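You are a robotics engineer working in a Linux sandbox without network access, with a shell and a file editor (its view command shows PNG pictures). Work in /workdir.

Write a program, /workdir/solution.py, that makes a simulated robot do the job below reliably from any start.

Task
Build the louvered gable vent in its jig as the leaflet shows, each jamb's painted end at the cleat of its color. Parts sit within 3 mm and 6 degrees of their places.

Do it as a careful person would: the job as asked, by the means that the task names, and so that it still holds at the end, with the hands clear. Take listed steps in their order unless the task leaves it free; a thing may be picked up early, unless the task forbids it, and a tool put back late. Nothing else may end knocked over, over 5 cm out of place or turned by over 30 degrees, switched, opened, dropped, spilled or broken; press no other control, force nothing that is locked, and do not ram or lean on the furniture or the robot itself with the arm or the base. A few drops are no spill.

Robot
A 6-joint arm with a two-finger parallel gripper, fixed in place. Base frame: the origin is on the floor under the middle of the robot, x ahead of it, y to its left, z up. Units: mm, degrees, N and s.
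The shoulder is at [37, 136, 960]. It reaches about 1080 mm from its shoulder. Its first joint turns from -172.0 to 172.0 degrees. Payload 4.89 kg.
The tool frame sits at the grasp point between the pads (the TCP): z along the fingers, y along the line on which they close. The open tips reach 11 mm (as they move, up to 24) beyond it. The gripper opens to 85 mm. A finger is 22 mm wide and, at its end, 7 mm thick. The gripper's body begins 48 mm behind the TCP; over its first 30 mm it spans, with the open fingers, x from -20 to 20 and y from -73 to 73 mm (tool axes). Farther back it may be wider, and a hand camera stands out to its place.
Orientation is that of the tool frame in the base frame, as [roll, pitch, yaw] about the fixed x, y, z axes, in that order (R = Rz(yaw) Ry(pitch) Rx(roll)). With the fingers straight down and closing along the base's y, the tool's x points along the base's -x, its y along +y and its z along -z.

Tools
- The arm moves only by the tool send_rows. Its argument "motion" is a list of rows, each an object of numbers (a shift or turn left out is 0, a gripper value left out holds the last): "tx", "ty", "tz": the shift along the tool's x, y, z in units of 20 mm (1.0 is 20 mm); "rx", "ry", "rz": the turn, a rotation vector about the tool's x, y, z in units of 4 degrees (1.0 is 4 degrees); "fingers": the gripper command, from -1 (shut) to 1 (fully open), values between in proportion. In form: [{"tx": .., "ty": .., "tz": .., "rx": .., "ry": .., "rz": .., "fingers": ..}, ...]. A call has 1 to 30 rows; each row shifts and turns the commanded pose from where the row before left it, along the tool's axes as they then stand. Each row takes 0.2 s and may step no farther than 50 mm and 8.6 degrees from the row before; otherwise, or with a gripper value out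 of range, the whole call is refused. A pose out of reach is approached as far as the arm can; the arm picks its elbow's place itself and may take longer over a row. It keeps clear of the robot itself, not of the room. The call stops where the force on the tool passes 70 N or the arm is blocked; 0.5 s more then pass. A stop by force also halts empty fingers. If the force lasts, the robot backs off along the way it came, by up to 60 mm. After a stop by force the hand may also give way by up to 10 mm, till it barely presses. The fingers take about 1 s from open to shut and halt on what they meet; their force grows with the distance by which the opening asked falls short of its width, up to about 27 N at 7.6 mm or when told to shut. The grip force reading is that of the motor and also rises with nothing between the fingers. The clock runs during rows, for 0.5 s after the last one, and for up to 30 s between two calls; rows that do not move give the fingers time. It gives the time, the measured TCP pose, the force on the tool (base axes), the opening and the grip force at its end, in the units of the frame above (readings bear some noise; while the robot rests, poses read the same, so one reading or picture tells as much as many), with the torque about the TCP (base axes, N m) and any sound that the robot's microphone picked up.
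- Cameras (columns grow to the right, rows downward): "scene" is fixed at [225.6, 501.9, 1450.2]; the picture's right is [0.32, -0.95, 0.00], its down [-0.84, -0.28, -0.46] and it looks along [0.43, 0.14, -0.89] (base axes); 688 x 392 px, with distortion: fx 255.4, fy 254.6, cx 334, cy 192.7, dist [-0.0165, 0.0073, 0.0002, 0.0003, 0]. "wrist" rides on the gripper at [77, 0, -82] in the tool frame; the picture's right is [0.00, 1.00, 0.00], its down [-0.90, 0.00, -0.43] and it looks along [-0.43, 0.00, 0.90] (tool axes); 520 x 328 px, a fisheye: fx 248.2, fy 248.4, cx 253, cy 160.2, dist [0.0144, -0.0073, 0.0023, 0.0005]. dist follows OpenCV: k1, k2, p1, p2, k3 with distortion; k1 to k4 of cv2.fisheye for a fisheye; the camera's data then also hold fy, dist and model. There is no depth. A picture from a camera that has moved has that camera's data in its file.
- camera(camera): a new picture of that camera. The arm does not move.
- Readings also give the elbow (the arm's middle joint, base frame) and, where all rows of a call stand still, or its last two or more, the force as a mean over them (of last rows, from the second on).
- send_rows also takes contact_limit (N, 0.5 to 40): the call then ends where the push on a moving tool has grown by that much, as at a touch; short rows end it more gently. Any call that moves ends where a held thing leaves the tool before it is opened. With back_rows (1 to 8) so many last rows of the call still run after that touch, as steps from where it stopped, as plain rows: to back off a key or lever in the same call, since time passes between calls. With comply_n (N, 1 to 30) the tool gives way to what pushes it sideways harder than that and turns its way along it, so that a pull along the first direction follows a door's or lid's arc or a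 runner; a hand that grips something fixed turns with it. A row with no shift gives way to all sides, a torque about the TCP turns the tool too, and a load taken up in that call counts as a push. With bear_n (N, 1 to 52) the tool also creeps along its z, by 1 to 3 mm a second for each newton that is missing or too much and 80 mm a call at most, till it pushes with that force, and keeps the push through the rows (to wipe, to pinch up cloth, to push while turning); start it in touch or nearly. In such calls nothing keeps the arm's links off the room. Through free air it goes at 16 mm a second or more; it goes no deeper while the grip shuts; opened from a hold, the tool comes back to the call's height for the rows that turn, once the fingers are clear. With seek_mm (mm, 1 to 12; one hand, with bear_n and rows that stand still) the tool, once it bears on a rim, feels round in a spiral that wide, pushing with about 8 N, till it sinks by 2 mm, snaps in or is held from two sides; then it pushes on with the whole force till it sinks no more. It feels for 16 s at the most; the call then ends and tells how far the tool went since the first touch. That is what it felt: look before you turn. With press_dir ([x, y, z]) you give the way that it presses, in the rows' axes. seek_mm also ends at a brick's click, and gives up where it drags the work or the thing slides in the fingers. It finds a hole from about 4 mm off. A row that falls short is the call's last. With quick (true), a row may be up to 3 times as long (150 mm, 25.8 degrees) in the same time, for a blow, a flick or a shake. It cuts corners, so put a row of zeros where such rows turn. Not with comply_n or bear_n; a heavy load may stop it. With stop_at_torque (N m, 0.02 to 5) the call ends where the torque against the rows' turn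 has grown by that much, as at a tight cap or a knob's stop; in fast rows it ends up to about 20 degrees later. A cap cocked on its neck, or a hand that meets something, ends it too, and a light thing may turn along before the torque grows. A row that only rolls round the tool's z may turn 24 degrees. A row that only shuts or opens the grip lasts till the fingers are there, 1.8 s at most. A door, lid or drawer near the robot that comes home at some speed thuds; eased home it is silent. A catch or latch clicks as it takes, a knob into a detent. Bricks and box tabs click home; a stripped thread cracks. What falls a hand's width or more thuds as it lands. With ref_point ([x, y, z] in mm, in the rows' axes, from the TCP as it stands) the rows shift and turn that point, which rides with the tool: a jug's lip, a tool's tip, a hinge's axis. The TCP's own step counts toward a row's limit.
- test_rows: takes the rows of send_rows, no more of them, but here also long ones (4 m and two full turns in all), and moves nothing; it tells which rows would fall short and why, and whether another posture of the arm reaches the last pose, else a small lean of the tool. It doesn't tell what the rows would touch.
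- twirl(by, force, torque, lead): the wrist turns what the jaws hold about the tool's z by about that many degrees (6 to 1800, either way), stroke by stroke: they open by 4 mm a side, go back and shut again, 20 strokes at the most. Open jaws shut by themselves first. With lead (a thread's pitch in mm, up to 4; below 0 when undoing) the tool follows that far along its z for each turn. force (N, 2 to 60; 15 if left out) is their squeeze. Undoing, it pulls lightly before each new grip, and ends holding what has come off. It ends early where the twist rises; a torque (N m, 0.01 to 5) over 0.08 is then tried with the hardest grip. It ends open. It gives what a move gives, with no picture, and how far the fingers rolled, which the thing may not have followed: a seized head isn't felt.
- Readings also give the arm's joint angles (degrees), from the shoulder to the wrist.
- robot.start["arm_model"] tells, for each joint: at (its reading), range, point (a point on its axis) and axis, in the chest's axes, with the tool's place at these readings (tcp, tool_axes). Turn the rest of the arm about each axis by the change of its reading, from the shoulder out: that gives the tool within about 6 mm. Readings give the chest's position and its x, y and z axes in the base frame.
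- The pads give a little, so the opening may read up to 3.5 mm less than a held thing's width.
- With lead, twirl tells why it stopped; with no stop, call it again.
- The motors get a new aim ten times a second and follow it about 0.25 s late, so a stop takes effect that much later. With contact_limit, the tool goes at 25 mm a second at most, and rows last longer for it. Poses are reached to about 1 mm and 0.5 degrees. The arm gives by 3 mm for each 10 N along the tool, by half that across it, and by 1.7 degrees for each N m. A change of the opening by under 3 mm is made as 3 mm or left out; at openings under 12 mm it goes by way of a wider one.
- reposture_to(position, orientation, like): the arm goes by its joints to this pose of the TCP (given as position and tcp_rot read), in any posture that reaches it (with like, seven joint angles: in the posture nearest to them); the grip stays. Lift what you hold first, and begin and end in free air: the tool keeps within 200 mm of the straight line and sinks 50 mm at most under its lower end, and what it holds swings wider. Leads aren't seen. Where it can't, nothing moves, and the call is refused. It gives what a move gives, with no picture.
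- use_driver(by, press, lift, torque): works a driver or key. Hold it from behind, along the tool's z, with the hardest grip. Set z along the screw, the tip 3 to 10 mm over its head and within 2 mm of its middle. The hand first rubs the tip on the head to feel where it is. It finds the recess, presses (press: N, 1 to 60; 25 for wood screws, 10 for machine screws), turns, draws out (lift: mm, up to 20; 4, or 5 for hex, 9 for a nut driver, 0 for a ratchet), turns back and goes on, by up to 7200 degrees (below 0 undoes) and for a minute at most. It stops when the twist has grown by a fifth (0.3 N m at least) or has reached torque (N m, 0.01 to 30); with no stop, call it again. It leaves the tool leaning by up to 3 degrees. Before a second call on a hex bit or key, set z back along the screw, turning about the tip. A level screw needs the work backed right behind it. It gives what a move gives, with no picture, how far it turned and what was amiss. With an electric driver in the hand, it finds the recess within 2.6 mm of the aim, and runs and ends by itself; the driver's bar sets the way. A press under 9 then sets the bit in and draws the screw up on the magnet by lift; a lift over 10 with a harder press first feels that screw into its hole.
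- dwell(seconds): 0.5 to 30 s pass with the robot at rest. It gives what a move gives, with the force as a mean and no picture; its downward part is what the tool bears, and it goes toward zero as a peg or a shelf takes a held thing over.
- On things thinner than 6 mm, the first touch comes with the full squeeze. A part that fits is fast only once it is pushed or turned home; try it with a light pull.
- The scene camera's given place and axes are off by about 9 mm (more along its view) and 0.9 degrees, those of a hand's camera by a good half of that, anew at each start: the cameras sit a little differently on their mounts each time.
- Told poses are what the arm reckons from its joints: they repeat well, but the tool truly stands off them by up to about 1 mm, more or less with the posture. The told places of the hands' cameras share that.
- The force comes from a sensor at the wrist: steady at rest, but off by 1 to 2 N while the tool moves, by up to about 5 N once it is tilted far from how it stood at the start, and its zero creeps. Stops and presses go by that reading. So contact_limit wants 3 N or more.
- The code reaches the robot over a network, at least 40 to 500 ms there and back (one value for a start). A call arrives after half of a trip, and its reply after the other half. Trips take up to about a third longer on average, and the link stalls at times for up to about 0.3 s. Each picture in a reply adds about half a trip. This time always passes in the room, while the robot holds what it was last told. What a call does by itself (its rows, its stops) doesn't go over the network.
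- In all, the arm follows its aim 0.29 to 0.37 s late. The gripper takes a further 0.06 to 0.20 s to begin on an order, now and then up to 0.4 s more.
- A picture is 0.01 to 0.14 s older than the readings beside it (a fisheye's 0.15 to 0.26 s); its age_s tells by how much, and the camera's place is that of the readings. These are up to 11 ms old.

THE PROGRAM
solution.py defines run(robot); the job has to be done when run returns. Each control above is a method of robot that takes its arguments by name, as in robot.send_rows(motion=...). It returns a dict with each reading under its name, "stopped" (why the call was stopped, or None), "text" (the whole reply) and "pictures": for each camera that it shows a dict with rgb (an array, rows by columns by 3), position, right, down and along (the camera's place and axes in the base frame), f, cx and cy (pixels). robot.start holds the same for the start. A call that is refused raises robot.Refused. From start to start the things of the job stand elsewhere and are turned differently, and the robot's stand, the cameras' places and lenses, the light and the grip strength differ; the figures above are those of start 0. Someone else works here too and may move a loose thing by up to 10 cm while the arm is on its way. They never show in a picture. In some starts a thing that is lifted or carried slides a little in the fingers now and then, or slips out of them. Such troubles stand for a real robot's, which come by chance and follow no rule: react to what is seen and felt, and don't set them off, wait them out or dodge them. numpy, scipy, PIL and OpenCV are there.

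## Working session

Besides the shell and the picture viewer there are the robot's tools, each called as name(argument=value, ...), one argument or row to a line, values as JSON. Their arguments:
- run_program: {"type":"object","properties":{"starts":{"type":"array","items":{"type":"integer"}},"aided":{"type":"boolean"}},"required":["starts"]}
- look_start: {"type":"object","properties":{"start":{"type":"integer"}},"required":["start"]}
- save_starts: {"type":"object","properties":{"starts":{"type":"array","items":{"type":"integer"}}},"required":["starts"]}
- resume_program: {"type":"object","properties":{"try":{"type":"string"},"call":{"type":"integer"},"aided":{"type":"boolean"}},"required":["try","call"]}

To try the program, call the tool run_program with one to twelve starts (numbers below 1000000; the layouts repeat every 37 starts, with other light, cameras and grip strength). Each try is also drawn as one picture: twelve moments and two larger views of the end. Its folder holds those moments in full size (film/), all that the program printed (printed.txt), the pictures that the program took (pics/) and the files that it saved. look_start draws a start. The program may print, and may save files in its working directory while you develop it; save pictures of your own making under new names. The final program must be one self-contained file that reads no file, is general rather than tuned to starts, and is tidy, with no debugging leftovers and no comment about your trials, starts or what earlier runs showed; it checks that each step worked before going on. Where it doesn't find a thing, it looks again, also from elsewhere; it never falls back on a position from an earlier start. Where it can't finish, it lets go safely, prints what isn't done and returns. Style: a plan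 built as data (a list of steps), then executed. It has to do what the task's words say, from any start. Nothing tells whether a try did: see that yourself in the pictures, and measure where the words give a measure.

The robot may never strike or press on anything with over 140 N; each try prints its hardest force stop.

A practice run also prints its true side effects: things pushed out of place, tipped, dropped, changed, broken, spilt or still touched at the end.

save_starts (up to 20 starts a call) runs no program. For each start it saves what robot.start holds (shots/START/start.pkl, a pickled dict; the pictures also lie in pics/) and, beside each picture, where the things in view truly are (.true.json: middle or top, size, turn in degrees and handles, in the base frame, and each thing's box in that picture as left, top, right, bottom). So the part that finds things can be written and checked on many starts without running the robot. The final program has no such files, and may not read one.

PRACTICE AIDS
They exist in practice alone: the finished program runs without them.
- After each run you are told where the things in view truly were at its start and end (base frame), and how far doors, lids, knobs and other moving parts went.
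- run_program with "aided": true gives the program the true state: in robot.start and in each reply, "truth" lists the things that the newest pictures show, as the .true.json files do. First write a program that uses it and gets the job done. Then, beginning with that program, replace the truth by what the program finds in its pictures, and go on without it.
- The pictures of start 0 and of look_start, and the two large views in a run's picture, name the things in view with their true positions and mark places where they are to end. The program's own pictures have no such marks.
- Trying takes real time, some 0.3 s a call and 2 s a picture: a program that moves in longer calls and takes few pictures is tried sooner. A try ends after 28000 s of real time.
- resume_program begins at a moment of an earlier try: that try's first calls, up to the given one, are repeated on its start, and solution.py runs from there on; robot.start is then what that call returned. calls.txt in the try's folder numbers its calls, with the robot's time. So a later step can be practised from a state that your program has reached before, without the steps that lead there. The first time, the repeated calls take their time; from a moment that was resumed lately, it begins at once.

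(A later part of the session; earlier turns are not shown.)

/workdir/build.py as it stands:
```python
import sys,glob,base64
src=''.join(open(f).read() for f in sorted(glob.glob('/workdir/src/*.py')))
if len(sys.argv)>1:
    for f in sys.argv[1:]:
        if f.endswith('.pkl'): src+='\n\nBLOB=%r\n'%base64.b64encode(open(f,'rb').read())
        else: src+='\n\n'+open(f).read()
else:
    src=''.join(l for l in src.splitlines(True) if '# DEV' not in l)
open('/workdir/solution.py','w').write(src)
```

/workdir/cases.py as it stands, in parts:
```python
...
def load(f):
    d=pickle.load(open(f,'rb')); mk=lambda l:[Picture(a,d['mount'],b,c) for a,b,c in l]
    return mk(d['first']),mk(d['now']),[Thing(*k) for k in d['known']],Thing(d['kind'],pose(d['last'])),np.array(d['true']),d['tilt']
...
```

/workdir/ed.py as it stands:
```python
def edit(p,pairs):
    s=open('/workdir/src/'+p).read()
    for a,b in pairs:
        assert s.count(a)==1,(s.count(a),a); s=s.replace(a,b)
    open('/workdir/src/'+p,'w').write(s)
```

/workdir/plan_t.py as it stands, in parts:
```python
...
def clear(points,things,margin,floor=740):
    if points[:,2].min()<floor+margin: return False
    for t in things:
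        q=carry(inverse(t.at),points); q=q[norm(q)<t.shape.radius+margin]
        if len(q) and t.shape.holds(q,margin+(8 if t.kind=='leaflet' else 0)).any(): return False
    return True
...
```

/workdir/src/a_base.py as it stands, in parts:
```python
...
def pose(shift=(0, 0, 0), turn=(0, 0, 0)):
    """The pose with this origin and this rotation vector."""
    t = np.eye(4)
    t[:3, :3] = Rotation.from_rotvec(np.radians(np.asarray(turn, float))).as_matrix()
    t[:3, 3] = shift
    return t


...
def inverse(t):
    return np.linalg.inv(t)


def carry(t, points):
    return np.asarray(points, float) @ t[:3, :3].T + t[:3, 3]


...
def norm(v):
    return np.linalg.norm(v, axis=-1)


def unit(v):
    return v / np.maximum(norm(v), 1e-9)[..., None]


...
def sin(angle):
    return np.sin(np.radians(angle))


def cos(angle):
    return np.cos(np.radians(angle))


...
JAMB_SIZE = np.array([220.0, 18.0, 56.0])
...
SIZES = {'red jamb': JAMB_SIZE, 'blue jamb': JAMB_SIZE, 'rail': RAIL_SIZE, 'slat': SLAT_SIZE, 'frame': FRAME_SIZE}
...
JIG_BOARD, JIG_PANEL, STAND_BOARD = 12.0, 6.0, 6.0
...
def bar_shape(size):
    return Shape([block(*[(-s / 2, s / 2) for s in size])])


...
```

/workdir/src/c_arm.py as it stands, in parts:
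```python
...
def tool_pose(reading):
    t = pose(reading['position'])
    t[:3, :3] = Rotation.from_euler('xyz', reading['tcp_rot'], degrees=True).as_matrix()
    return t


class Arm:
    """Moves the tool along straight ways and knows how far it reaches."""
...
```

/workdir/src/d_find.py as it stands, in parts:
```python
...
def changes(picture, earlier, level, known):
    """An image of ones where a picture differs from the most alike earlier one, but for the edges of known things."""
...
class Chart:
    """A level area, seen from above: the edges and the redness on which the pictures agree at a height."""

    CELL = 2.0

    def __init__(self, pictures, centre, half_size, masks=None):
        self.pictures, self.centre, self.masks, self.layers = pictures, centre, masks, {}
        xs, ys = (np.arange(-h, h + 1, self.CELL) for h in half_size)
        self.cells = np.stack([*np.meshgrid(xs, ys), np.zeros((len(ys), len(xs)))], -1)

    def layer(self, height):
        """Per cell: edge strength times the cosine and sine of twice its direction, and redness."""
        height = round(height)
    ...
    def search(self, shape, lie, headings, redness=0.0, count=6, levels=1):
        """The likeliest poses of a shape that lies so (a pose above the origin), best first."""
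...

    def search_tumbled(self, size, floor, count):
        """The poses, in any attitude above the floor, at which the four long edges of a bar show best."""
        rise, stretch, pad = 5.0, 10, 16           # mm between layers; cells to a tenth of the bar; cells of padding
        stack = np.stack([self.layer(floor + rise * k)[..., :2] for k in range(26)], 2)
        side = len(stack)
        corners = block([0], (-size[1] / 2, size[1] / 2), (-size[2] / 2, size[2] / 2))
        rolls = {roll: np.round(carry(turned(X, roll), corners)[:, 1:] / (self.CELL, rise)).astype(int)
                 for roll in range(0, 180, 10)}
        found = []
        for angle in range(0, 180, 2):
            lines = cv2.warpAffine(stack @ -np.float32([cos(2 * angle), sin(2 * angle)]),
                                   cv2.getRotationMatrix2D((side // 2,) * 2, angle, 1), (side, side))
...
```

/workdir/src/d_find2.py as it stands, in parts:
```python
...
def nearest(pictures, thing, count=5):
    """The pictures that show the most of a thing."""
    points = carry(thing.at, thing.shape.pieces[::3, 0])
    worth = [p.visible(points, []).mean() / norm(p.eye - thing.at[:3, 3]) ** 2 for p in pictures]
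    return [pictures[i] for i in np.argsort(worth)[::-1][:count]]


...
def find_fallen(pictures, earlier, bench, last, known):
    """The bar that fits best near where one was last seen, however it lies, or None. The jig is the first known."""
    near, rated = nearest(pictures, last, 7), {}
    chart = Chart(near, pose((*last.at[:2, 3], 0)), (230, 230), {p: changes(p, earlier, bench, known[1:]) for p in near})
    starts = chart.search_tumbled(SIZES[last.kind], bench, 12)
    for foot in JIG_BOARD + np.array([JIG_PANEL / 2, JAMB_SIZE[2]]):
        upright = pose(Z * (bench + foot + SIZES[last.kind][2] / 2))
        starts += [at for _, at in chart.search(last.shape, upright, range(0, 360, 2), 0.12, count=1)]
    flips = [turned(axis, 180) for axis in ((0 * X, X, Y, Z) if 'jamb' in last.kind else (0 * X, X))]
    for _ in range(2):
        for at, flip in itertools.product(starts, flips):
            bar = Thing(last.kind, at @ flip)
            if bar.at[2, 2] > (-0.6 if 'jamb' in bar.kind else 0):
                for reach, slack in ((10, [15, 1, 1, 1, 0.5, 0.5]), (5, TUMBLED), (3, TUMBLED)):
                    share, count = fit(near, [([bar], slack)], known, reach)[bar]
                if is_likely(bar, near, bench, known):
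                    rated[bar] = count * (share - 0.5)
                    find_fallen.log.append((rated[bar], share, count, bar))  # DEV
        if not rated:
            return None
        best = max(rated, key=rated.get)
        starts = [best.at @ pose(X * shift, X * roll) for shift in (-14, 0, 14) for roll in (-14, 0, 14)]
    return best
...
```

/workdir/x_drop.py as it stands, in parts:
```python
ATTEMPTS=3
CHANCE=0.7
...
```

```bash
cd /workdir && cat > ev.py <<'E'
from cases import *
import cases, dev
k=int(sys.argv[1]); files=sorted(f for pat in (sys.argv[2:] or ['']) for f in glob.glob(f'cases/*{pat}*.pkl'))[k::2]
ok=0;T=time.time()
for f in files:
    first,now,known,last,true,tilt=load(f); find_fallen.log.clear()
    b=find_fallen(now,first,740,last,known)
    err=lambda b: norm(carry(b.at,Z*5*('jamb' in b.kind))-true)
    log=sorted(find_fallen.log,key=lambda r:-r[0]); good=[r for r in log if err(r[3])<5]; bad=[r for r in log if err(r[3])>=8]
    fine=b and err(b)<5; ok+=bool(fine)
    if not fine or (bad and bad[0][0]>.75*good[0][0]): print(f[6:-4],last.kind,tilt,'OK' if fine else 'MISS %.0f'%(err(b) if b else -1),'good',np.round(good[0][:3],2) if good else None,'bad',np.round(bad[0][:3],2) if bad else None,flush=True)
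print(ok,'of',len(files),'%.0f s each'%((time.time()-T)/max(1,len(files))))
E
cat > ev.sh <<'E'
export OMP_NUM_THREADS=1; python ev.py 0 "$@" > o0.txt 2>&1 & python ev.py 1 "$@" > o1.txt 2>&1; wait; sort o0.txt o1.txt
E
sh ev.sh
```

```text
026_start4_152 red jamb 90 MISS 70 good None bad [  6.54   0.54 153.32]
028_start1_475 slat 90 MISS 202 good None bad [ 17.96   0.6  171.29]
028_start2_223 slat 18 OK good [ 61.39   0.81 199.74] bad [ 55.98   0.78 200.31]
028_start3_303 slat 90 MISS 55 good None bad [ -1.26   0.49 188.68]
12 of 13 23 s each
12 of 14 21 s each
```

```bash
cd /workdir && cat > t3.py <<'E'
from cases import *
k=int(sys.argv[1])
for f in sorted(glob.glob('cases/*.pkl'))[k::2]:
    first,now,known,last,true,tilt=load(f); near=nearest(now,last,7); size=SIZES[last.kind]
    masks={p: changes(p, first, 740, known[1:]) for p in near}
    def rank(starts):
        for i,at in enumerate(starts):
            d=np.abs(carry(inverse(at),true))
            if d[0]<16 and d[1]<6 and d[2]<(9 if 'jamb' in last.kind else 5): return i
        return '-'
    out=[]
    for floor in (0,.4):
        chart = Chart(near, pose((*last.at[:2, 3], 0)), (230, 230), {p:np.maximum(m,np.float32(floor)) for p,m in masks.items()})
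        out.append(rank(chart.search_tumbled(size,740,30)))
        t=time.time(); fl=[]
        for h in range(0,75,6): fl+=chart.search(bar_shape(size),pose(Z*(740+h+size[1]/2),X*90),range(0,180,3),0.12,count=2)
        out.append(rank([at for s,at in sorted(fl,key=lambda f:-f[0])]))
    print(f[6:-4],last.kind,tilt,out,'%.1f'%(time.time()-t),flush=True)
E
export OMP_NUM_THREADS=1; python t3.py 0 > o0.txt 2>&1 & python t3.py 1 > o1.txt 2>&1; wait; sort o0.txt o1.txt
```

```text
Still running in the background as job /tmp/bash_jobs.1000/33b678f89a96 (pid 2602).
```

```bash
cd /workdir && sort o0.txt o1.txt
```

```text
026_start4_117 red jamb 90 [0, 0, 0, 0] 7.3
026_start4_152 red jamb 90 [4, 3, 4, 3] 7.3
026_start4_72 red jamb 90 [0, 0, 0, 0] 7.4
027_start1_109 red jamb 90 [0, 0, 0, 0] 7.3
027_start1_267 rail 90 [0, 0, 0, 0] 7.0
027_start1_64 red jamb 90 [0, 0, 0, 0] 7.3
027_start2_137 blue jamb 90 [0, 0, 0, 0] 7.2
027_start2_90 blue jamb 77 [0, 2, 0, 2] 7.6
027_start3_149 blue jamb 0 [8, 8, 8, 8] 7.6
027_start3_177 blue jamb 0 ['-', 23, '-', 23] 8.3
027_start4_66 red jamb 89 [0, 0, 0, 0] 8.7
028_start1_241 rail 90 [9, 0, 10, 0] 8.3
028_start1_326 slat 90 [0, 0, 0, 2] 8.1
028_start1_445 slat 90 [14, 0, 4, 0] 8.2
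028_start1_475 slat 90 ['-', 0, '-', 0] 8.1
028_start1_64 red jamb 90 [0, 0, 0, 0] 8.0
028_start2_223 slat 18 [0, '-', 0, '-'] 8.0
028_start2_359 slat 90 [0, 1, 0, 3] 7.6
028_start2_443 slat 90 [3, 1, 1, 0] 7.6
028_start2_90 blue jamb 0 [1, '-', 1, '-'] 7.2
028_start3_183 rail 90 [2, 0, 0, 0] 6.8
028_start3_268 slat 72 [0, 0, 0, 0] 7.0
028_start3_303 slat 90 [17, 0, 10, 0] 7.0
028_start3_509 slat 90 [0, 0, 0, 0] 7.2
028_start3_547 slat 94 [0, 1, 0, 1] 7.3
028_start4_112 red jamb 90 [0, 0, 0, 0] 7.8
028_start4_66 red jamb 68 [0, 0, 0, 0] 7.6
```

```bash
cd /workdir && cat > t4.py <<'E'
from ed import edit
edit('d_find2.py',[
("""    starts = chart.search_tumbled(SIZES[last.kind], bench, 12)
    for foot in JIG_BOARD + np.array([JIG_PANEL / 2, JAMB_SIZE[2]]):
        upright = pose(Z * (bench + foot + SIZES[last.kind][2] / 2))
        starts += [at for _, at in chart.search(last.shape, upright, range(0, 360, 2), 0.12, count=1)]
""","""    size = SIZES[last.kind]
    starts = chart.search_tumbled(size, bench, 8)
    starts += chart.search_level(size, bench, 90, 5) + chart.search_level(size, bench, 0, 2)
""")])
edit('d_find.py',[
("""    def search_tumbled(self, size, floor, count):""","""    def search_level(self, size, floor, roll, count):
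        \"\"\"The likeliest poses of a level bar at any height above the floor, upright (roll 0) or on its side (90).\"\"\"
        height, shape, found = size[1 if roll else 2], bar_shape(size), []
        for top in floor + self.RISE * (np.arange(15) + round(height / self.RISE)):
            found += self.search(shape, pose(Z * (top - height / 2), X * roll), range(0, 180, 3), 0.12, count=2)
        return [at for _, at in sorted(found, key=lambda f: -f[0])[:count]]

    def search_tumbled(self, size, floor, count):"""),
("    CELL = 2.0\n","    CELL, RISE = 2.0, 5.0      # mm between cells, and between the layers that are searched\n"),
("""        rise, stretch, pad = 5.0, 10, 16           # mm between layers; cells to a tenth of the bar; cells of padding
""","""        rise, stretch, pad = self.RISE, 10, 16     # stretch: cells to a tenth of the bar
""")])
E
python t4.py; time sh ev.sh
```

```text
028_start2_223 slat 18 OK good [ 61.39   0.81 199.74] bad [ 55.98   0.78 200.31]
13 of 13 35 s each
14 of 14 33 s each
real	7m39.347s
user	15m9.618s
sys	0m0.845s
```

```bash
cd /workdir && sed -i 's/^ATTEMPTS=3/ATTEMPTS=6/' x_drop.py && python build.py x_dev.py x_drop.py; rm -rf src_v4; cp -r src src_v4
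```

```text
(no output)
```

run_program(
  starts=[4,9,13,17,20,34],
  aided=true,
)

```text
start 4: the program ran to its end; ended at 737 s after 253 calls; force stops 0; side effects: none; picture: runs/029_start4/film.png
truly, at the start (base frame, mm): red tipped jamb middle [357.0, 672.0, 773.0], turned 148.0 degrees; blue tipped jamb middle [551.0, 413.0, 773.0], turned -40.0 degrees; louver slat middle [668.0, 224.0, 772.0], turned -27.0 degrees; louver slat middle [689.0, 265.0, 772.0], turned -27.0 degrees; louver slat middle [710.0, 306.0, 772.0], turned -27.0 degrees; louver slat middle [731.0, 347.0, 772.0], turned -27.0 degrees; thick frame rail middle [752.0, 388.0, 771.0], turned -27.0 degrees; thick frame rail middle [872.0, 516.0, 765.0], turned 160.0 degrees; face frame middle [215.0, 783.0, 747.0], turned -40.0 degrees; slat stand middle [721.0, 327.0, 751.0], turned -27.0 degrees
truly, at the end (base frame, mm): red tipped jamb middle [407.0, 437.0, 777.0], turned -22.0 degrees; blue tipped jamb middle [551.0, 413.0, 773.0], turned -40.0 degrees; louver slat middle [668.0, 224.0, 772.0], turned -27.0 degrees; louver slat middle [689.0, 265.0, 772.0], turned -27.0 degrees; louver slat middle [710.0, 306.0, 772.0], turned -27.0 degrees; louver slat middle [731.0, 347.0, 772.0], turned -27.0 degrees; thick frame rail middle [752.0, 388.0, 771.0], turned -27.0 degrees; thick frame rail middle [872.0, 516.0, 765.0], turned 160.0 degrees; face frame middle [215.0, 783.0, 747.0], turned -40.0 degrees
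red tipped jamb: the arm stopped in row 1: the held thing left the tool; the commanded pose is now the measured one
red tipped jamb: the arm fell short of its aim
red tipped jamb: the arm fell short of its aim
red tipped jamb: the arm fell short of its aim
red tipped jamb: the arm fell short of its aim
red tipped jamb: the arm fell short of its aim
Stopped: given up after 6 attempts.
The hand could not be taken clear: the arm fell short of its aim.
Not done: red tipped jamb, blue tipped jamb, rail at the painted ends, rail at the bare ends, first slat, second slat, third slat, fourth slat, face frame.

start 9: the program ran to its end; ended at 880 s after 326 calls; force stops 0; side effects: none; picture: runs/029_start9/film.png
truly, at the start (base frame, mm): red tipped jamb middle [430.0, 487.0, 773.0], turned 124.0 degrees; blue tipped jamb middle [711.0, 311.0, 773.0], turned 123.0 degrees; louver slat middle [731.0, 88.0, 772.0], turned -55.0 degrees; louver slat middle [769.0, 114.0, 772.0], turned -55.0 degrees; louver slat middle [807.0, 141.0, 772.0], turned -55.0 degrees; louver slat middle [844.0, 167.0, 772.0], turned -55.0 degrees; thick frame rail middle [882.0, 194.0, 771.0], turned -55.0 degrees; thick frame rail middle [919.0, 220.0, 771.0], turned -55.0 degrees; face frame middle [359.0, 666.0, 747.0], turned -49.0 degrees
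truly, at the end (base frame, mm): red tipped jamb middle [520.0, 489.0, 785.0], turned -50.0 degrees; blue tipped jamb middle [651.0, 336.0, 785.0], turned -50.0 degrees; louver slat middle [731.0, 88.0, 772.0], turned -55.0 degrees; louver slat middle [769.0, 114.0, 772.0], turned -55.0 degrees; louver slat middle [807.0, 141.0, 772.0], turned -55.0 degrees; louver slat middle [844.0, 167.0, 772.0], turned -55.0 degrees; thick frame rail middle [884.0, 216.0, 771.0], turned -55.0 degrees; thick frame rail middle [921.0, 221.0, 771.0], turned -55.0 degrees; face frame middle [359.0, 666.0, 747.0], turned -49.0 degrees; slat stand middle [825.0, 154.0, 751.0], turned -55.0 degrees
red tipped jamb: the arm stopped in row 1: the held thing left the tool; the commanded pose is now the measured one
blue tipped jamb: the arm stopped in row 1: the held thing left the tool; the commanded pose is now the measured one
rail at the painted ends: the arm stopped in row 1: the held thing left the tool; the commanded pose is now the measured one
rail at the painted ends: the arm stopped in row 6: the held thing left the tool; the commanded pose is now the measured one
rail at the painted ends: the rail cannot be reached
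rail at the painted ends: the rail cannot be reached
rail at the painted ends: the rail cannot be reached
rail at the painted ends: the rail cannot be reached
Stopped: given up after 6 attempts.
Not done: rail at the painted ends, rail at the bare ends, first slat, second slat, third slat, fourth slat, face frame.

start 13: the program ran to its end; ended at 875 s after 326 calls; force stops 0; side effects: none; picture: runs/029_start13/film.png
truly, at the start (base frame, mm): red tipped jamb middle [326.0, 668.0, 773.0], turned -42.0 degrees; blue tipped jamb middle [519.0, 382.0, 773.0], turned 151.0 degrees; louver slat middle [574.0, 212.0, 772.0], turned -48.0 degrees; louver slat middle [608.0, 243.0, 772.0], turned -48.0 degrees; louver slat middle [643.0, 274.0, 772.0], turned -48.0 degrees; louver slat middle [677.0, 305.0, 772.0], turned -48.0 degrees; thick frame rail middle [711.0, 335.0, 771.0], turned -48.0 degrees; thick frame rail middle [745.0, 366.0, 771.0], turned -48.0 degrees; face frame middle [193.0, 761.0, 747.0], turned 58.0 degrees; red test cap middle [849.0, 7.0, 752.0], turned -130.0 degrees; slat stand middle [660.0, 289.0, 751.0], turned -48.0 degrees; red supply tail middle [929.0, 18.0, 748.0], turned -130.0 degrees; bonnet nut middle [932.0, -51.0, 748.0], turned -40.0 degrees
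truly, at the end (base frame, mm): red tipped jamb middle [355.0, 593.0, 785.0], turned -40.0 degrees; blue tipped jamb middle [510.0, 463.0, 785.0], turned -40.0 degrees; louver slat middle [574.0, 212.0, 772.0], turned -48.0 degrees; louver slat middle [608.0, 243.0, 772.0], turned -48.0 degrees; louver slat middle [643.0, 274.0, 772.0], turned -48.0 degrees; louver slat middle [677.0, 305.0, 772.0], turned -48.0 degrees; thick frame rail middle [718.0, 350.0, 771.0], turned -48.0 degrees; thick frame rail middle [747.0, 368.0, 772.0], turned -48.0 degrees; face frame middle [193.0, 761.0, 747.0], turned 58.0 degrees; slat stand middle [660.0, 289.0, 751.0], turned -48.0 degrees
red tipped jamb: the arm stopped in row 1: the held thing left the tool; the commanded pose is now the measured one
blue tipped jamb: the arm stopped in row 1: the held thing left the tool; the commanded pose is now the measured one
rail at the painted ends: the arm stopped in row 1: the held thing left the tool; the commanded pose is now the measured one
rail at the painted ends: the rail cannot be reached
rail at the painted ends: the rail cannot be reached
rail at the painted ends: the rail cannot be reached
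rail at the painted ends: the rail cannot be reached
rail at the painted ends: the rail cannot be reached
Stopped: given up after 6 attempts.
Not done: rail at the painted ends, rail at the bare ends, first slat, second slat, third slat, fourth slat, face frame.

start 17: the program ran to its end; ended at 1050 s after 419 calls; force stops 0; side effects: none; picture: runs/029_start17/film.png
truly, at the start (base frame, mm): red tipped jamb middle [483.0, 537.0, 773.0], turned -47.0 degrees; blue tipped jamb middle [732.0, 305.0, 773.0], turned -43.0 degrees; louver slat middle [672.0, 68.0, 772.0], turned -65.0 degrees; louver slat middle [713.0, 88.0, 772.0], turned -65.0 degrees; louver slat middle [755.0, 107.0, 772.0], turned -65.0 degrees; louver slat middle [797.0, 126.0, 772.0], turned -65.0 degrees; thick frame rail middle [839.0, 146.0, 771.0], turned -65.0 degrees; thick frame rail middle [880.0, 165.0, 771.0], turned -65.0 degrees; face frame middle [356.0, 654.0, 747.0], turned -146.0 degrees
truly, at the end (base frame, mm): red tipped jamb middle [501.0, 465.0, 785.0], turned -50.0 degrees; blue tipped jamb middle [630.0, 309.0, 785.0], turned -50.0 degrees; louver slat middle [546.0, 325.0, 796.0], turned -50.0 degrees; louver slat middle [713.0, 88.0, 772.0], turned -65.0 degrees; louver slat middle [755.0, 107.0, 772.0], turned -65.0 degrees; louver slat middle [797.0, 126.0, 772.0], turned -65.0 degrees; thick frame rail middle [495.0, 328.0, 783.0], turned -50.0 degrees; thick frame rail middle [637.0, 445.0, 783.0], turned -50.0 degrees; face frame middle [356.0, 654.0, 747.0], turned -146.0 degrees; slat stand middle [776.0, 117.0, 751.0], turned -65.0 degrees
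red tipped jamb: the arm stopped in row 1: the held thing left the tool; the commanded pose is now the measured one
blue tipped jamb: the arm stopped in row 1: the held thing left the tool; the commanded pose is now the measured one
rail at the painted ends: the arm stopped in row 1: the held thing left the tool; the commanded pose is now the measured one
rail at the bare ends: the arm stopped in row 6: the held thing left the tool; the commanded pose is now the measured one
first slat: the arm stopped in row 1: the held thing left the tool; the commanded pose is now the measured one
first slat: the fingers did not close on the slat
first slat: the arm fell short of its aim
first slat: the arm stopped in row 1: the held thing left the tool; the commanded pose is now the measured one
first slat: the fingers did not close on the slat
first slat: the arm fell short of its aim
Stopped: given up after 6 attempts.
Not done: first slat, second slat, third slat, fourth slat, face frame.

start 20: the program ran to its end; ended at 986 s after 386 calls; force stops 0; side effects: none; picture: runs/029_start20/film.png
truly, at the start (base frame, mm): red tipped jamb middle [378.0, 784.0, 773.0], turned -35.0 degrees; blue tipped jamb middle [527.0, 496.0, 773.0], turned 138.0 degrees; louver slat middle [624.0, 353.0, 772.0], turned -62.0 degrees; louver slat middle [665.0, 374.0, 772.0], turned -62.0 degrees; louver slat middle [705.0, 396.0, 772.0], turned -62.0 degrees; louver slat middle [746.0, 417.0, 772.0], turned -62.0 degrees; thick frame rail middle [605.0, 778.0, 765.0], turned -32.0 degrees; thick frame rail middle [838.0, 593.0, 765.0], turned 150.0 degrees; face frame middle [203.0, 869.0, 747.0], turned -42.0 degrees
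truly, at the end (base frame, mm): red tipped jamb middle [383.0, 716.0, 785.0], turned -40.0 degrees; blue tipped jamb middle [539.0, 587.0, 785.0], turned -39.0 degrees; louver slat middle [624.0, 353.0, 772.0], turned -62.0 degrees; louver slat middle [665.0, 374.0, 772.0], turned -62.0 degrees; louver slat middle [705.0, 396.0, 772.0], turned -62.0 degrees; louver slat middle [746.0, 417.0, 772.0], turned -62.0 degrees; thick frame rail middle [403.0, 580.0, 783.0], turned -40.0 degrees; thick frame rail middle [862.0, 631.0, 747.0], turned 146.0 degrees; face frame middle [203.0, 869.0, 747.0], turned -42.0 degrees; slat stand middle [726.0, 406.0, 751.0], turned -62.0 degrees
red tipped jamb: the arm stopped in row 1: the held thing left the tool; the commanded pose is now the measured one
blue tipped jamb: the arm stopped in row 1: the held thing left the tool; the commanded pose is now the measured one
rail at the bare ends: the arm stopped in row 4: the held thing left the tool; the commanded pose is now the measured one
rail at the bare ends: the fingers did not close on the rail
rail at the bare ends: the rail cannot be reached
rail at the bare ends: the rail cannot be reached
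rail at the bare ends: the rail cannot be reached
rail at the bare ends: the rail cannot be reached
Stopped: given up after 6 attempts.
Not done: rail at the bare ends, first slat, second slat, third slat, fourth slat, face frame.

start 34: the program ran to its end; ended at 1854 s after 717 calls; force stops 0; side effects: none; picture: runs/029_start34/film.png
truly, at the start (base frame, mm): red tipped jamb middle [672.0, -229.0, 773.0], turned -130.0 degrees; blue tipped jamb middle [488.0, -504.0, 773.0], turned -144.0 degrees; louver slat middle [245.0, -458.0, 772.0], turned -142.0 degrees; louver slat middle [273.0, -494.0, 772.0], turned -142.0 degrees; louver slat middle [301.0, -531.0, 772.0], turned -142.0 degrees; louver slat middle [329.0, -567.0, 772.0], turned -142.0 degrees; thick frame rail middle [486.0, -776.0, 765.0], turned 46.0 degrees; thick frame rail middle [386.0, -640.0, 771.0], turned -142.0 degrees; face frame middle [817.0, -117.0, 747.0], turned -140.0 degrees; slat stand middle [315.0, -549.0, 751.0], turned -142.0 degrees; red test cap middle [-23.0, -674.0, 752.0], turned 131.0 degrees
truly, at the end (base frame, mm): red tipped jamb middle [631.0, -274.0, 785.0], turned -139.0 degrees; blue tipped jamb middle [479.0, -407.0, 785.0], turned -139.0 degrees; louver slat middle [519.0, -299.0, 781.0], turned 41.0 degrees; louver slat middle [543.0, -326.0, 781.0], turned 41.0 degrees; louver slat middle [567.0, -353.0, 781.0], turned 41.0 degrees; louver slat middle [590.0, -380.0, 781.0], turned -139.0 degrees; thick frame rail middle [616.0, -409.0, 783.0], turned 41.0 degrees; thick frame rail middle [495.0, -271.0, 783.0], turned -139.0 degrees; face frame middle [554.0, -341.0, 815.0], turned -139.0 degrees; slat stand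 middle [318.0, -553.0, 751.0], turned -142.0 degrees
red tipped jamb: the arm stopped in row 1: the held thing left the tool; the commanded pose is now the measured one
blue tipped jamb: the arm stopped in row 1: the held thing left the tool; the commanded pose is now the measured one
rail at the bare ends: the arm stopped in row 1: the held thing left the tool; the commanded pose is now the measured one
rail at the bare ends: the rail is no longer where it was
rail at the bare ends: the rail is no longer where it was
first slat: the arm stopped in row 1: the held thing left the tool; the commanded pose is now the measured one
second slat: the arm stopped in row 1: the held thing left the tool; the commanded pose is now the measured one
third slat: the arm stopped in row 1: the held thing left the tool; the commanded pose is now the measured one
face frame: the arm stopped in row 1: the held thing left the tool; the commanded pose is now the measured one
The vent is built.
```

```bash
cd /workdir && cat > nt.sh <<'E'
#!/bin/sh
# only the recovery episodes that had a second trouble
for r in "$@"; do echo "== $r"; awk '/^TROUBLE/{n++} {b=b"\n"$0} /^ placed/{if(n>1)print b; else if(n==1) ok++; n=0;b=""} END{if(n>0)print b; print ok" clean recoveries"}' runs/$r/notes.txt | grep -v "^$\|touch\|bring\|^ check\|   pat\|   end\|row 1: the held thing left\|   found .* True\|   lower\|^joints allow\|^: \[\|^bearings" | sed 's/(0.00 0.00 0.00) //;s/out of reach, approached as far as the arm can: row [0-9]* //;s/; the commanded pose is now the measured one//' | cut -c1-190 | head -${N:-16}; done
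E
./nt.sh 029_start4 029_start9 029_start13 029_start20 029_start34; N=30 ./nt.sh 029_start17
```

```text
== 029_start4
pick red jamb 40.2 (-4.00 0.00 5.00) 0.90 #28
   lifted 0.85 -0.13 18.0
DROP red jamb (379.7 686.2 924.0) -14.7
   found red jamb 0.88 False
survey () ((red jamb at (347.9 686.4 763.0) head -114 pitch -1 roll 88 TRUE (-0.35 -5.15 5.39) tilt 88)) #66
pick red jamb 14.4 0.95 #68
   laid 1.94 (0.98 44.8) (-1.15 -0.25 -0.45) TRUE (1.29 -4.70 4.61) tilt 90 #78
(row 5: the arm would meet the robot's body; short by 5.0 mm and 0.0 degrees)
TROUBLE the arm fell short of its aim #80 44.4
(row 1: the arm would meet the robot's body; short by 9.0 mm and 0.0 degrees)
   found red jamb 0.90 False
survey () ((red jamb at (408.7 442.2 777.1) head -39 pitch 0 roll 90 TRUE (0.55 -5.12 4.91) tilt 90)) #109
pick red jamb 14.4 0.93 #111
   laid 0.59 (0.95 44.8) (0.49 -0.28 0.56) TRUE (0.28 -4.68 4.37) tilt 90 #120
(row 5: the arm would meet the robot's body; short by 13.0 mm and 0.0 degrees)
TROUBLE the arm fell short of its aim #122 44.4
== 029_start9
pick rail 9.40 0.75 #160
   lifted 0.93 -1.87 14.8
DROP rail (868.9 212.5 918.6) 0.00
survey () () #198
pick rail 9.40 0.82 #201
   lifted 0.93 -2.21 14.8
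TROUBLE the arm stopped in row 6: the held thing left the tool #208 0.00
   found rail 0.94 False
survey () ((rail at (884.5 215.5 771.1) head 125 pitch 0 roll -103 TRUE (0.66 0.03 0.16) tilt 77)) #237
TROUBLE the rail cannot be reached #237 85.3
   found rail 0.84 False
survey () ((rail at (884.7 216.1 770.6) head 125 pitch -0 roll -102 TRUE (0.32 -0.51 0.54) tilt 77)) #265
TROUBLE the rail cannot be reached #265 85.3
   found rail 0.79 False
survey () ((rail at (884.2 215.5 771.2) head 125 pitch 0 roll -104 TRUE (0.52 0.19 -0.05) tilt 77)) #293
TROUBLE the rail cannot be reached #293 85.3
== 029_start13
pick rail 9.40 0.78 #171
   lifted 0.76 -2.25 14.9
DROP rail (696.5 351.6 916.9) 25.3
   found rail 0.84 False
survey () ((rail at (718.1 349.0 769.7) head 132 pitch 0 roll -101 TRUE (0.79 -1.16 -0.82) tilt 78)) #209
TROUBLE the rail cannot be reached #209 84.8
   found rail 0.83 False
survey () ((rail at (717.9 349.1 770.9) head 132 pitch 0 roll -103 TRUE (0.57 0.03 -0.71) tilt 78)) #237
TROUBLE the rail cannot be reached #237 84.8
   found rail 0.88 False
survey () ((rail at (717.5 349.4 770.6) head 132 pitch -0 roll -102 TRUE (0.10 -0.24 -0.79) tilt 78)) #265
TROUBLE the rail cannot be reached #265 84.8
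   found rail 0.74 False
survey () ((rail at (718.0 349.1 770.4) head 132 pitch 0 roll -100 TRUE (0.66 -0.50 -0.68) tilt 78)) #293
TROUBLE the rail cannot be reached #293 84.8
   found rail 0.81 False
== 029_start20
pick rail 33.4 (4.00 0.00 0.00) 0.85 #227
   lifted 0.89 -1.42 14.8
TROUBLE the arm stopped in row 4: the held thing left the tool #234 0.00
   found rail 0.89 False
survey () ((rail at (847.4 613.8 747.7) head 152 pitch 0 roll 89 TRUE (-1.87 -0.62 -2.19) tilt 90)) #262
pick rail 77.3 (-16.0 0.00 0.00) 0.76 #265
TROUBLE the fingers did not close on the rail #268 0.00
   found rail 0.93 False
survey () ((rail at (862.0 633.5 746.9) head 147 pitch 0 roll -90 TRUE (-1.37 -0.06 2.06) tilt 90)) #297
TROUBLE the rail cannot be reached #297 84.6
   found rail 0.92 False
survey () ((rail at (861.4 633.1 747.7) head 147 pitch 1 roll -91 TRUE (-1.66 0.67 1.46) tilt 90)) #325
TROUBLE the rail cannot be reached #325 85.0
   found rail 0.86 False
survey () ((rail at (861.5 632.6 747.2) head 146 pitch 0 roll -91 TRUE (-1.29 0.21 1.09) tilt 90)) #353
TROUBLE the rail cannot be reached #353 84.6
== 029_start34
pick rail 9.40 0.62 #214
DROP rail (469.0 -794.5 815.0) 0.00
   found slat 0.73 False
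survey () ((slat at (316.8 -555.3 798.0) head 38 pitch 0 roll 101 TRUE (2.35 -21.4 26.2) tilt 0)) #249
pick rail 9.40 0.51 #251
TROUBLE the rail is no longer where it was #251 85.2
survey () () #279
pick rail 9.40 0.46 #281
TROUBLE the rail is no longer where it was #281 85.2
survey () () #309
pick rail 9.40 0.46 #311
   lifted 0.75 -4.09 14.8
 settle -0.02 (0.30 1.70 1.10)
 placed (0.75 36.9) (1.28 91.9 31.0) TRUE (-1.18 0.06 0.29) tilt 0 #340
6 clean recoveries
== 029_start17
pick slat 9.40 0.80 #295
   lifted 0.64 -3.40 8.10
DROP slat (549.2 365.3 918.9) 0.00
   found slat 0.87 False
survey () ((slat at (543.7 328.4 795.8) head 129 pitch -20 roll 91 TRUE (0.78 0.53 -0.19) tilt 90)) #332
pick slat 45.3 0.90 #335
TROUBLE the fingers did not close on the slat #338 19.6
chest position: [0.0, 0.0, 960.1]
chest axes: [[1.0, 0.0, 0.0], [0.0, 1.0, 0.0], [0.0, 0.0, 1.0]]
TROUBLE the arm fell short of its aim #341 28.1
chest position: [0.0, 0.0, 960.1]
chest axes: [[1.0, 0.0, 0.0], [0.0, 1.0, 0.0], [0.0, 0.0, 1.0]]
   found slat 0.83 False
survey () ((slat at (544.3 326.7 795.8) head 129 pitch -21 roll 91 TRUE (0.30 0.28 -0.03) tilt 90)) #370
pick slat 45.3 0.90 #373
   found slat 0.81 False
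survey () ((slat at (543.5 326.6 795.4) head 130 pitch -21 roll 91 TRUE (0.34 0.77 -0.11) tilt 90)) #405
pick slat 45.3 0.81 #408
TROUBLE the fingers did not close on the slat #411 26.9
chest position: [0.0, 0.0, 960.1]
chest axes: [[1.0, 0.0, 0.0], [0.0, 1.0, 0.0], [0.0, 0.0, 1.0]]
TROUBLE the arm fell short of its aim #414 34.7
chest position: [0.0, 0.0, 960.1]
chest axes: [[1.0, 0.0, 0.0], [0.0, 1.0, 0.0], [0.0, 0.0, 1.0]]
4 clean recoveries
```

```bash
cd /workdir && cat > post.py <<'E'
from dev import *
run=sys.argv[1]
L=pickle.load(open(f'runs/{run}/log.pkl','rb'))
class R: start=L[0][2]
self=arm=Arm(R)
for c in map(int,sys.argv[2:]):
    o=L[c][2]
    if 'position' not in o: continue
    tool=tool_pose(o)
    x, z = tool[:3, 0], tool[:3, 2]
    wrist = tool[:3, 3] - self.hand_length * z - self.hub
    swing = np.arctan2(wrist[1], wrist[0]) - np.arcsin(min(1, self.aside / norm(wrist[:2])))
    across = np.array([-np.sin(swing), np.cos(swing), 0])
    crank = unit(np.cross(z, across))
    end, outward = wrist - self.aside * across - self.crank * crank, np.cross(across, Z)
    print(c,len(L[c][1].get('motion',[])),o['time'],'end',(end@outward).round(),end[2].round(),o['joint angles'],o['position'],o['tcp_rot'],o['force'],o['finger_gap'])
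E
export OMP_NUM_THREADS=1; python post.py 029_start4 77 79 80 121 122; python post.py 029_start17 334 336 337 338 341 342 343; ls runs/029_start17/pics | grep scene.png
```

```text
77 7 239.3 end 447.0 142.0 [37.9, 20.6, 0.0, 110.0, 130.6, 89.7, -103.2] [408.6, 442.2, 860.1] [-180.0, 0.3, -38.9] [1.1, 0.2, 0.5] 68.4
79 30 246.8 end 220.0 -34.0 [50.2, 32.7, 0.0, 148.7, 247.4, 104.0, 89.9] [306.4, 413.5, 921.4] [113.4, 5.8, 127.4] [-0.4, 0.3, -0.4] 44.4
80 8 248.5 end 221.0 -124.0 [50.4, 54.3, 0.0, 144.2, 264.4, 104.3, 90.0] [306.2, 413.6, 832.0] [113.4, 5.8, 127.2] [-0.6, 0.1, 1.2] 44.4
121 30 368.0 end 217.0 -38.0 [49.9, 33.7, 0.0, 149.1, 249.0, 103.7, 89.7] [305.5, 410.6, 918.8] [113.2, 5.8, 127.4] [-0.6, 0.7, 0.5] 44.4
122 8 369.8 end 217.0 -120.0 [50.0, 53.6, 0.0, 145.0, 264.8, 103.9, 89.6] [305.7, 410.8, 836.9] [113.2, 5.9, 127.4] [-0.8, 0.2, 1.0] 44.4
334 1 844.0 end 473.0 147.0 [28.0, 23.0, 0.0, 105.5, 131.7, 110.0, 78.1] [552.7, 320.1, 885.3] [-179.0, 20.2, 129.5] [-1.5, 1.5, -0.3] 85.1
336 4 845.6 end 473.0 123.0 [27.4, 25.2, 0.0, 106.7, 135.2, 110.0, 77.9] [556.6, 314.7, 861.4] [-179.1, 20.2, 129.0] [-1.9, 1.5, 0.6] 63.9
337 9 848.1 end 471.0 89.0 [26.1, 28.4, 0.0, 108.2, 140.4, 109.9, 76.6] [563.4, 304.2, 828.4] [-179.1, 20.2, 129.0] [-2.0, 1.5, 0.4] 63.9
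338 2 850.7 end 473.0 96.0 [26.3, 27.8, 0.0, 107.6, 140.7, 109.6, 76.5] [569.0, 310.1, 838.3] [179.4, 20.2, 128.8] [13.0, 16.6, 17.8] 19.6
341 2 853.6 end 474.0 98.0 [26.3, 27.7, 0.0, 107.5, 141.0, 109.3, 76.4] [571.1, 312.6, 840.8] [178.7, 20.1, 128.7] [-1.5, 1.4, 0.0] 28.1
000_scene.png
001_scene.png
053_scene.png
127_scene.png
198_scene.png
270_scene.png
342_scene.png
378_scene.png
381_scene.png
418_scene.png
454_scene.png
457_scene.png
```

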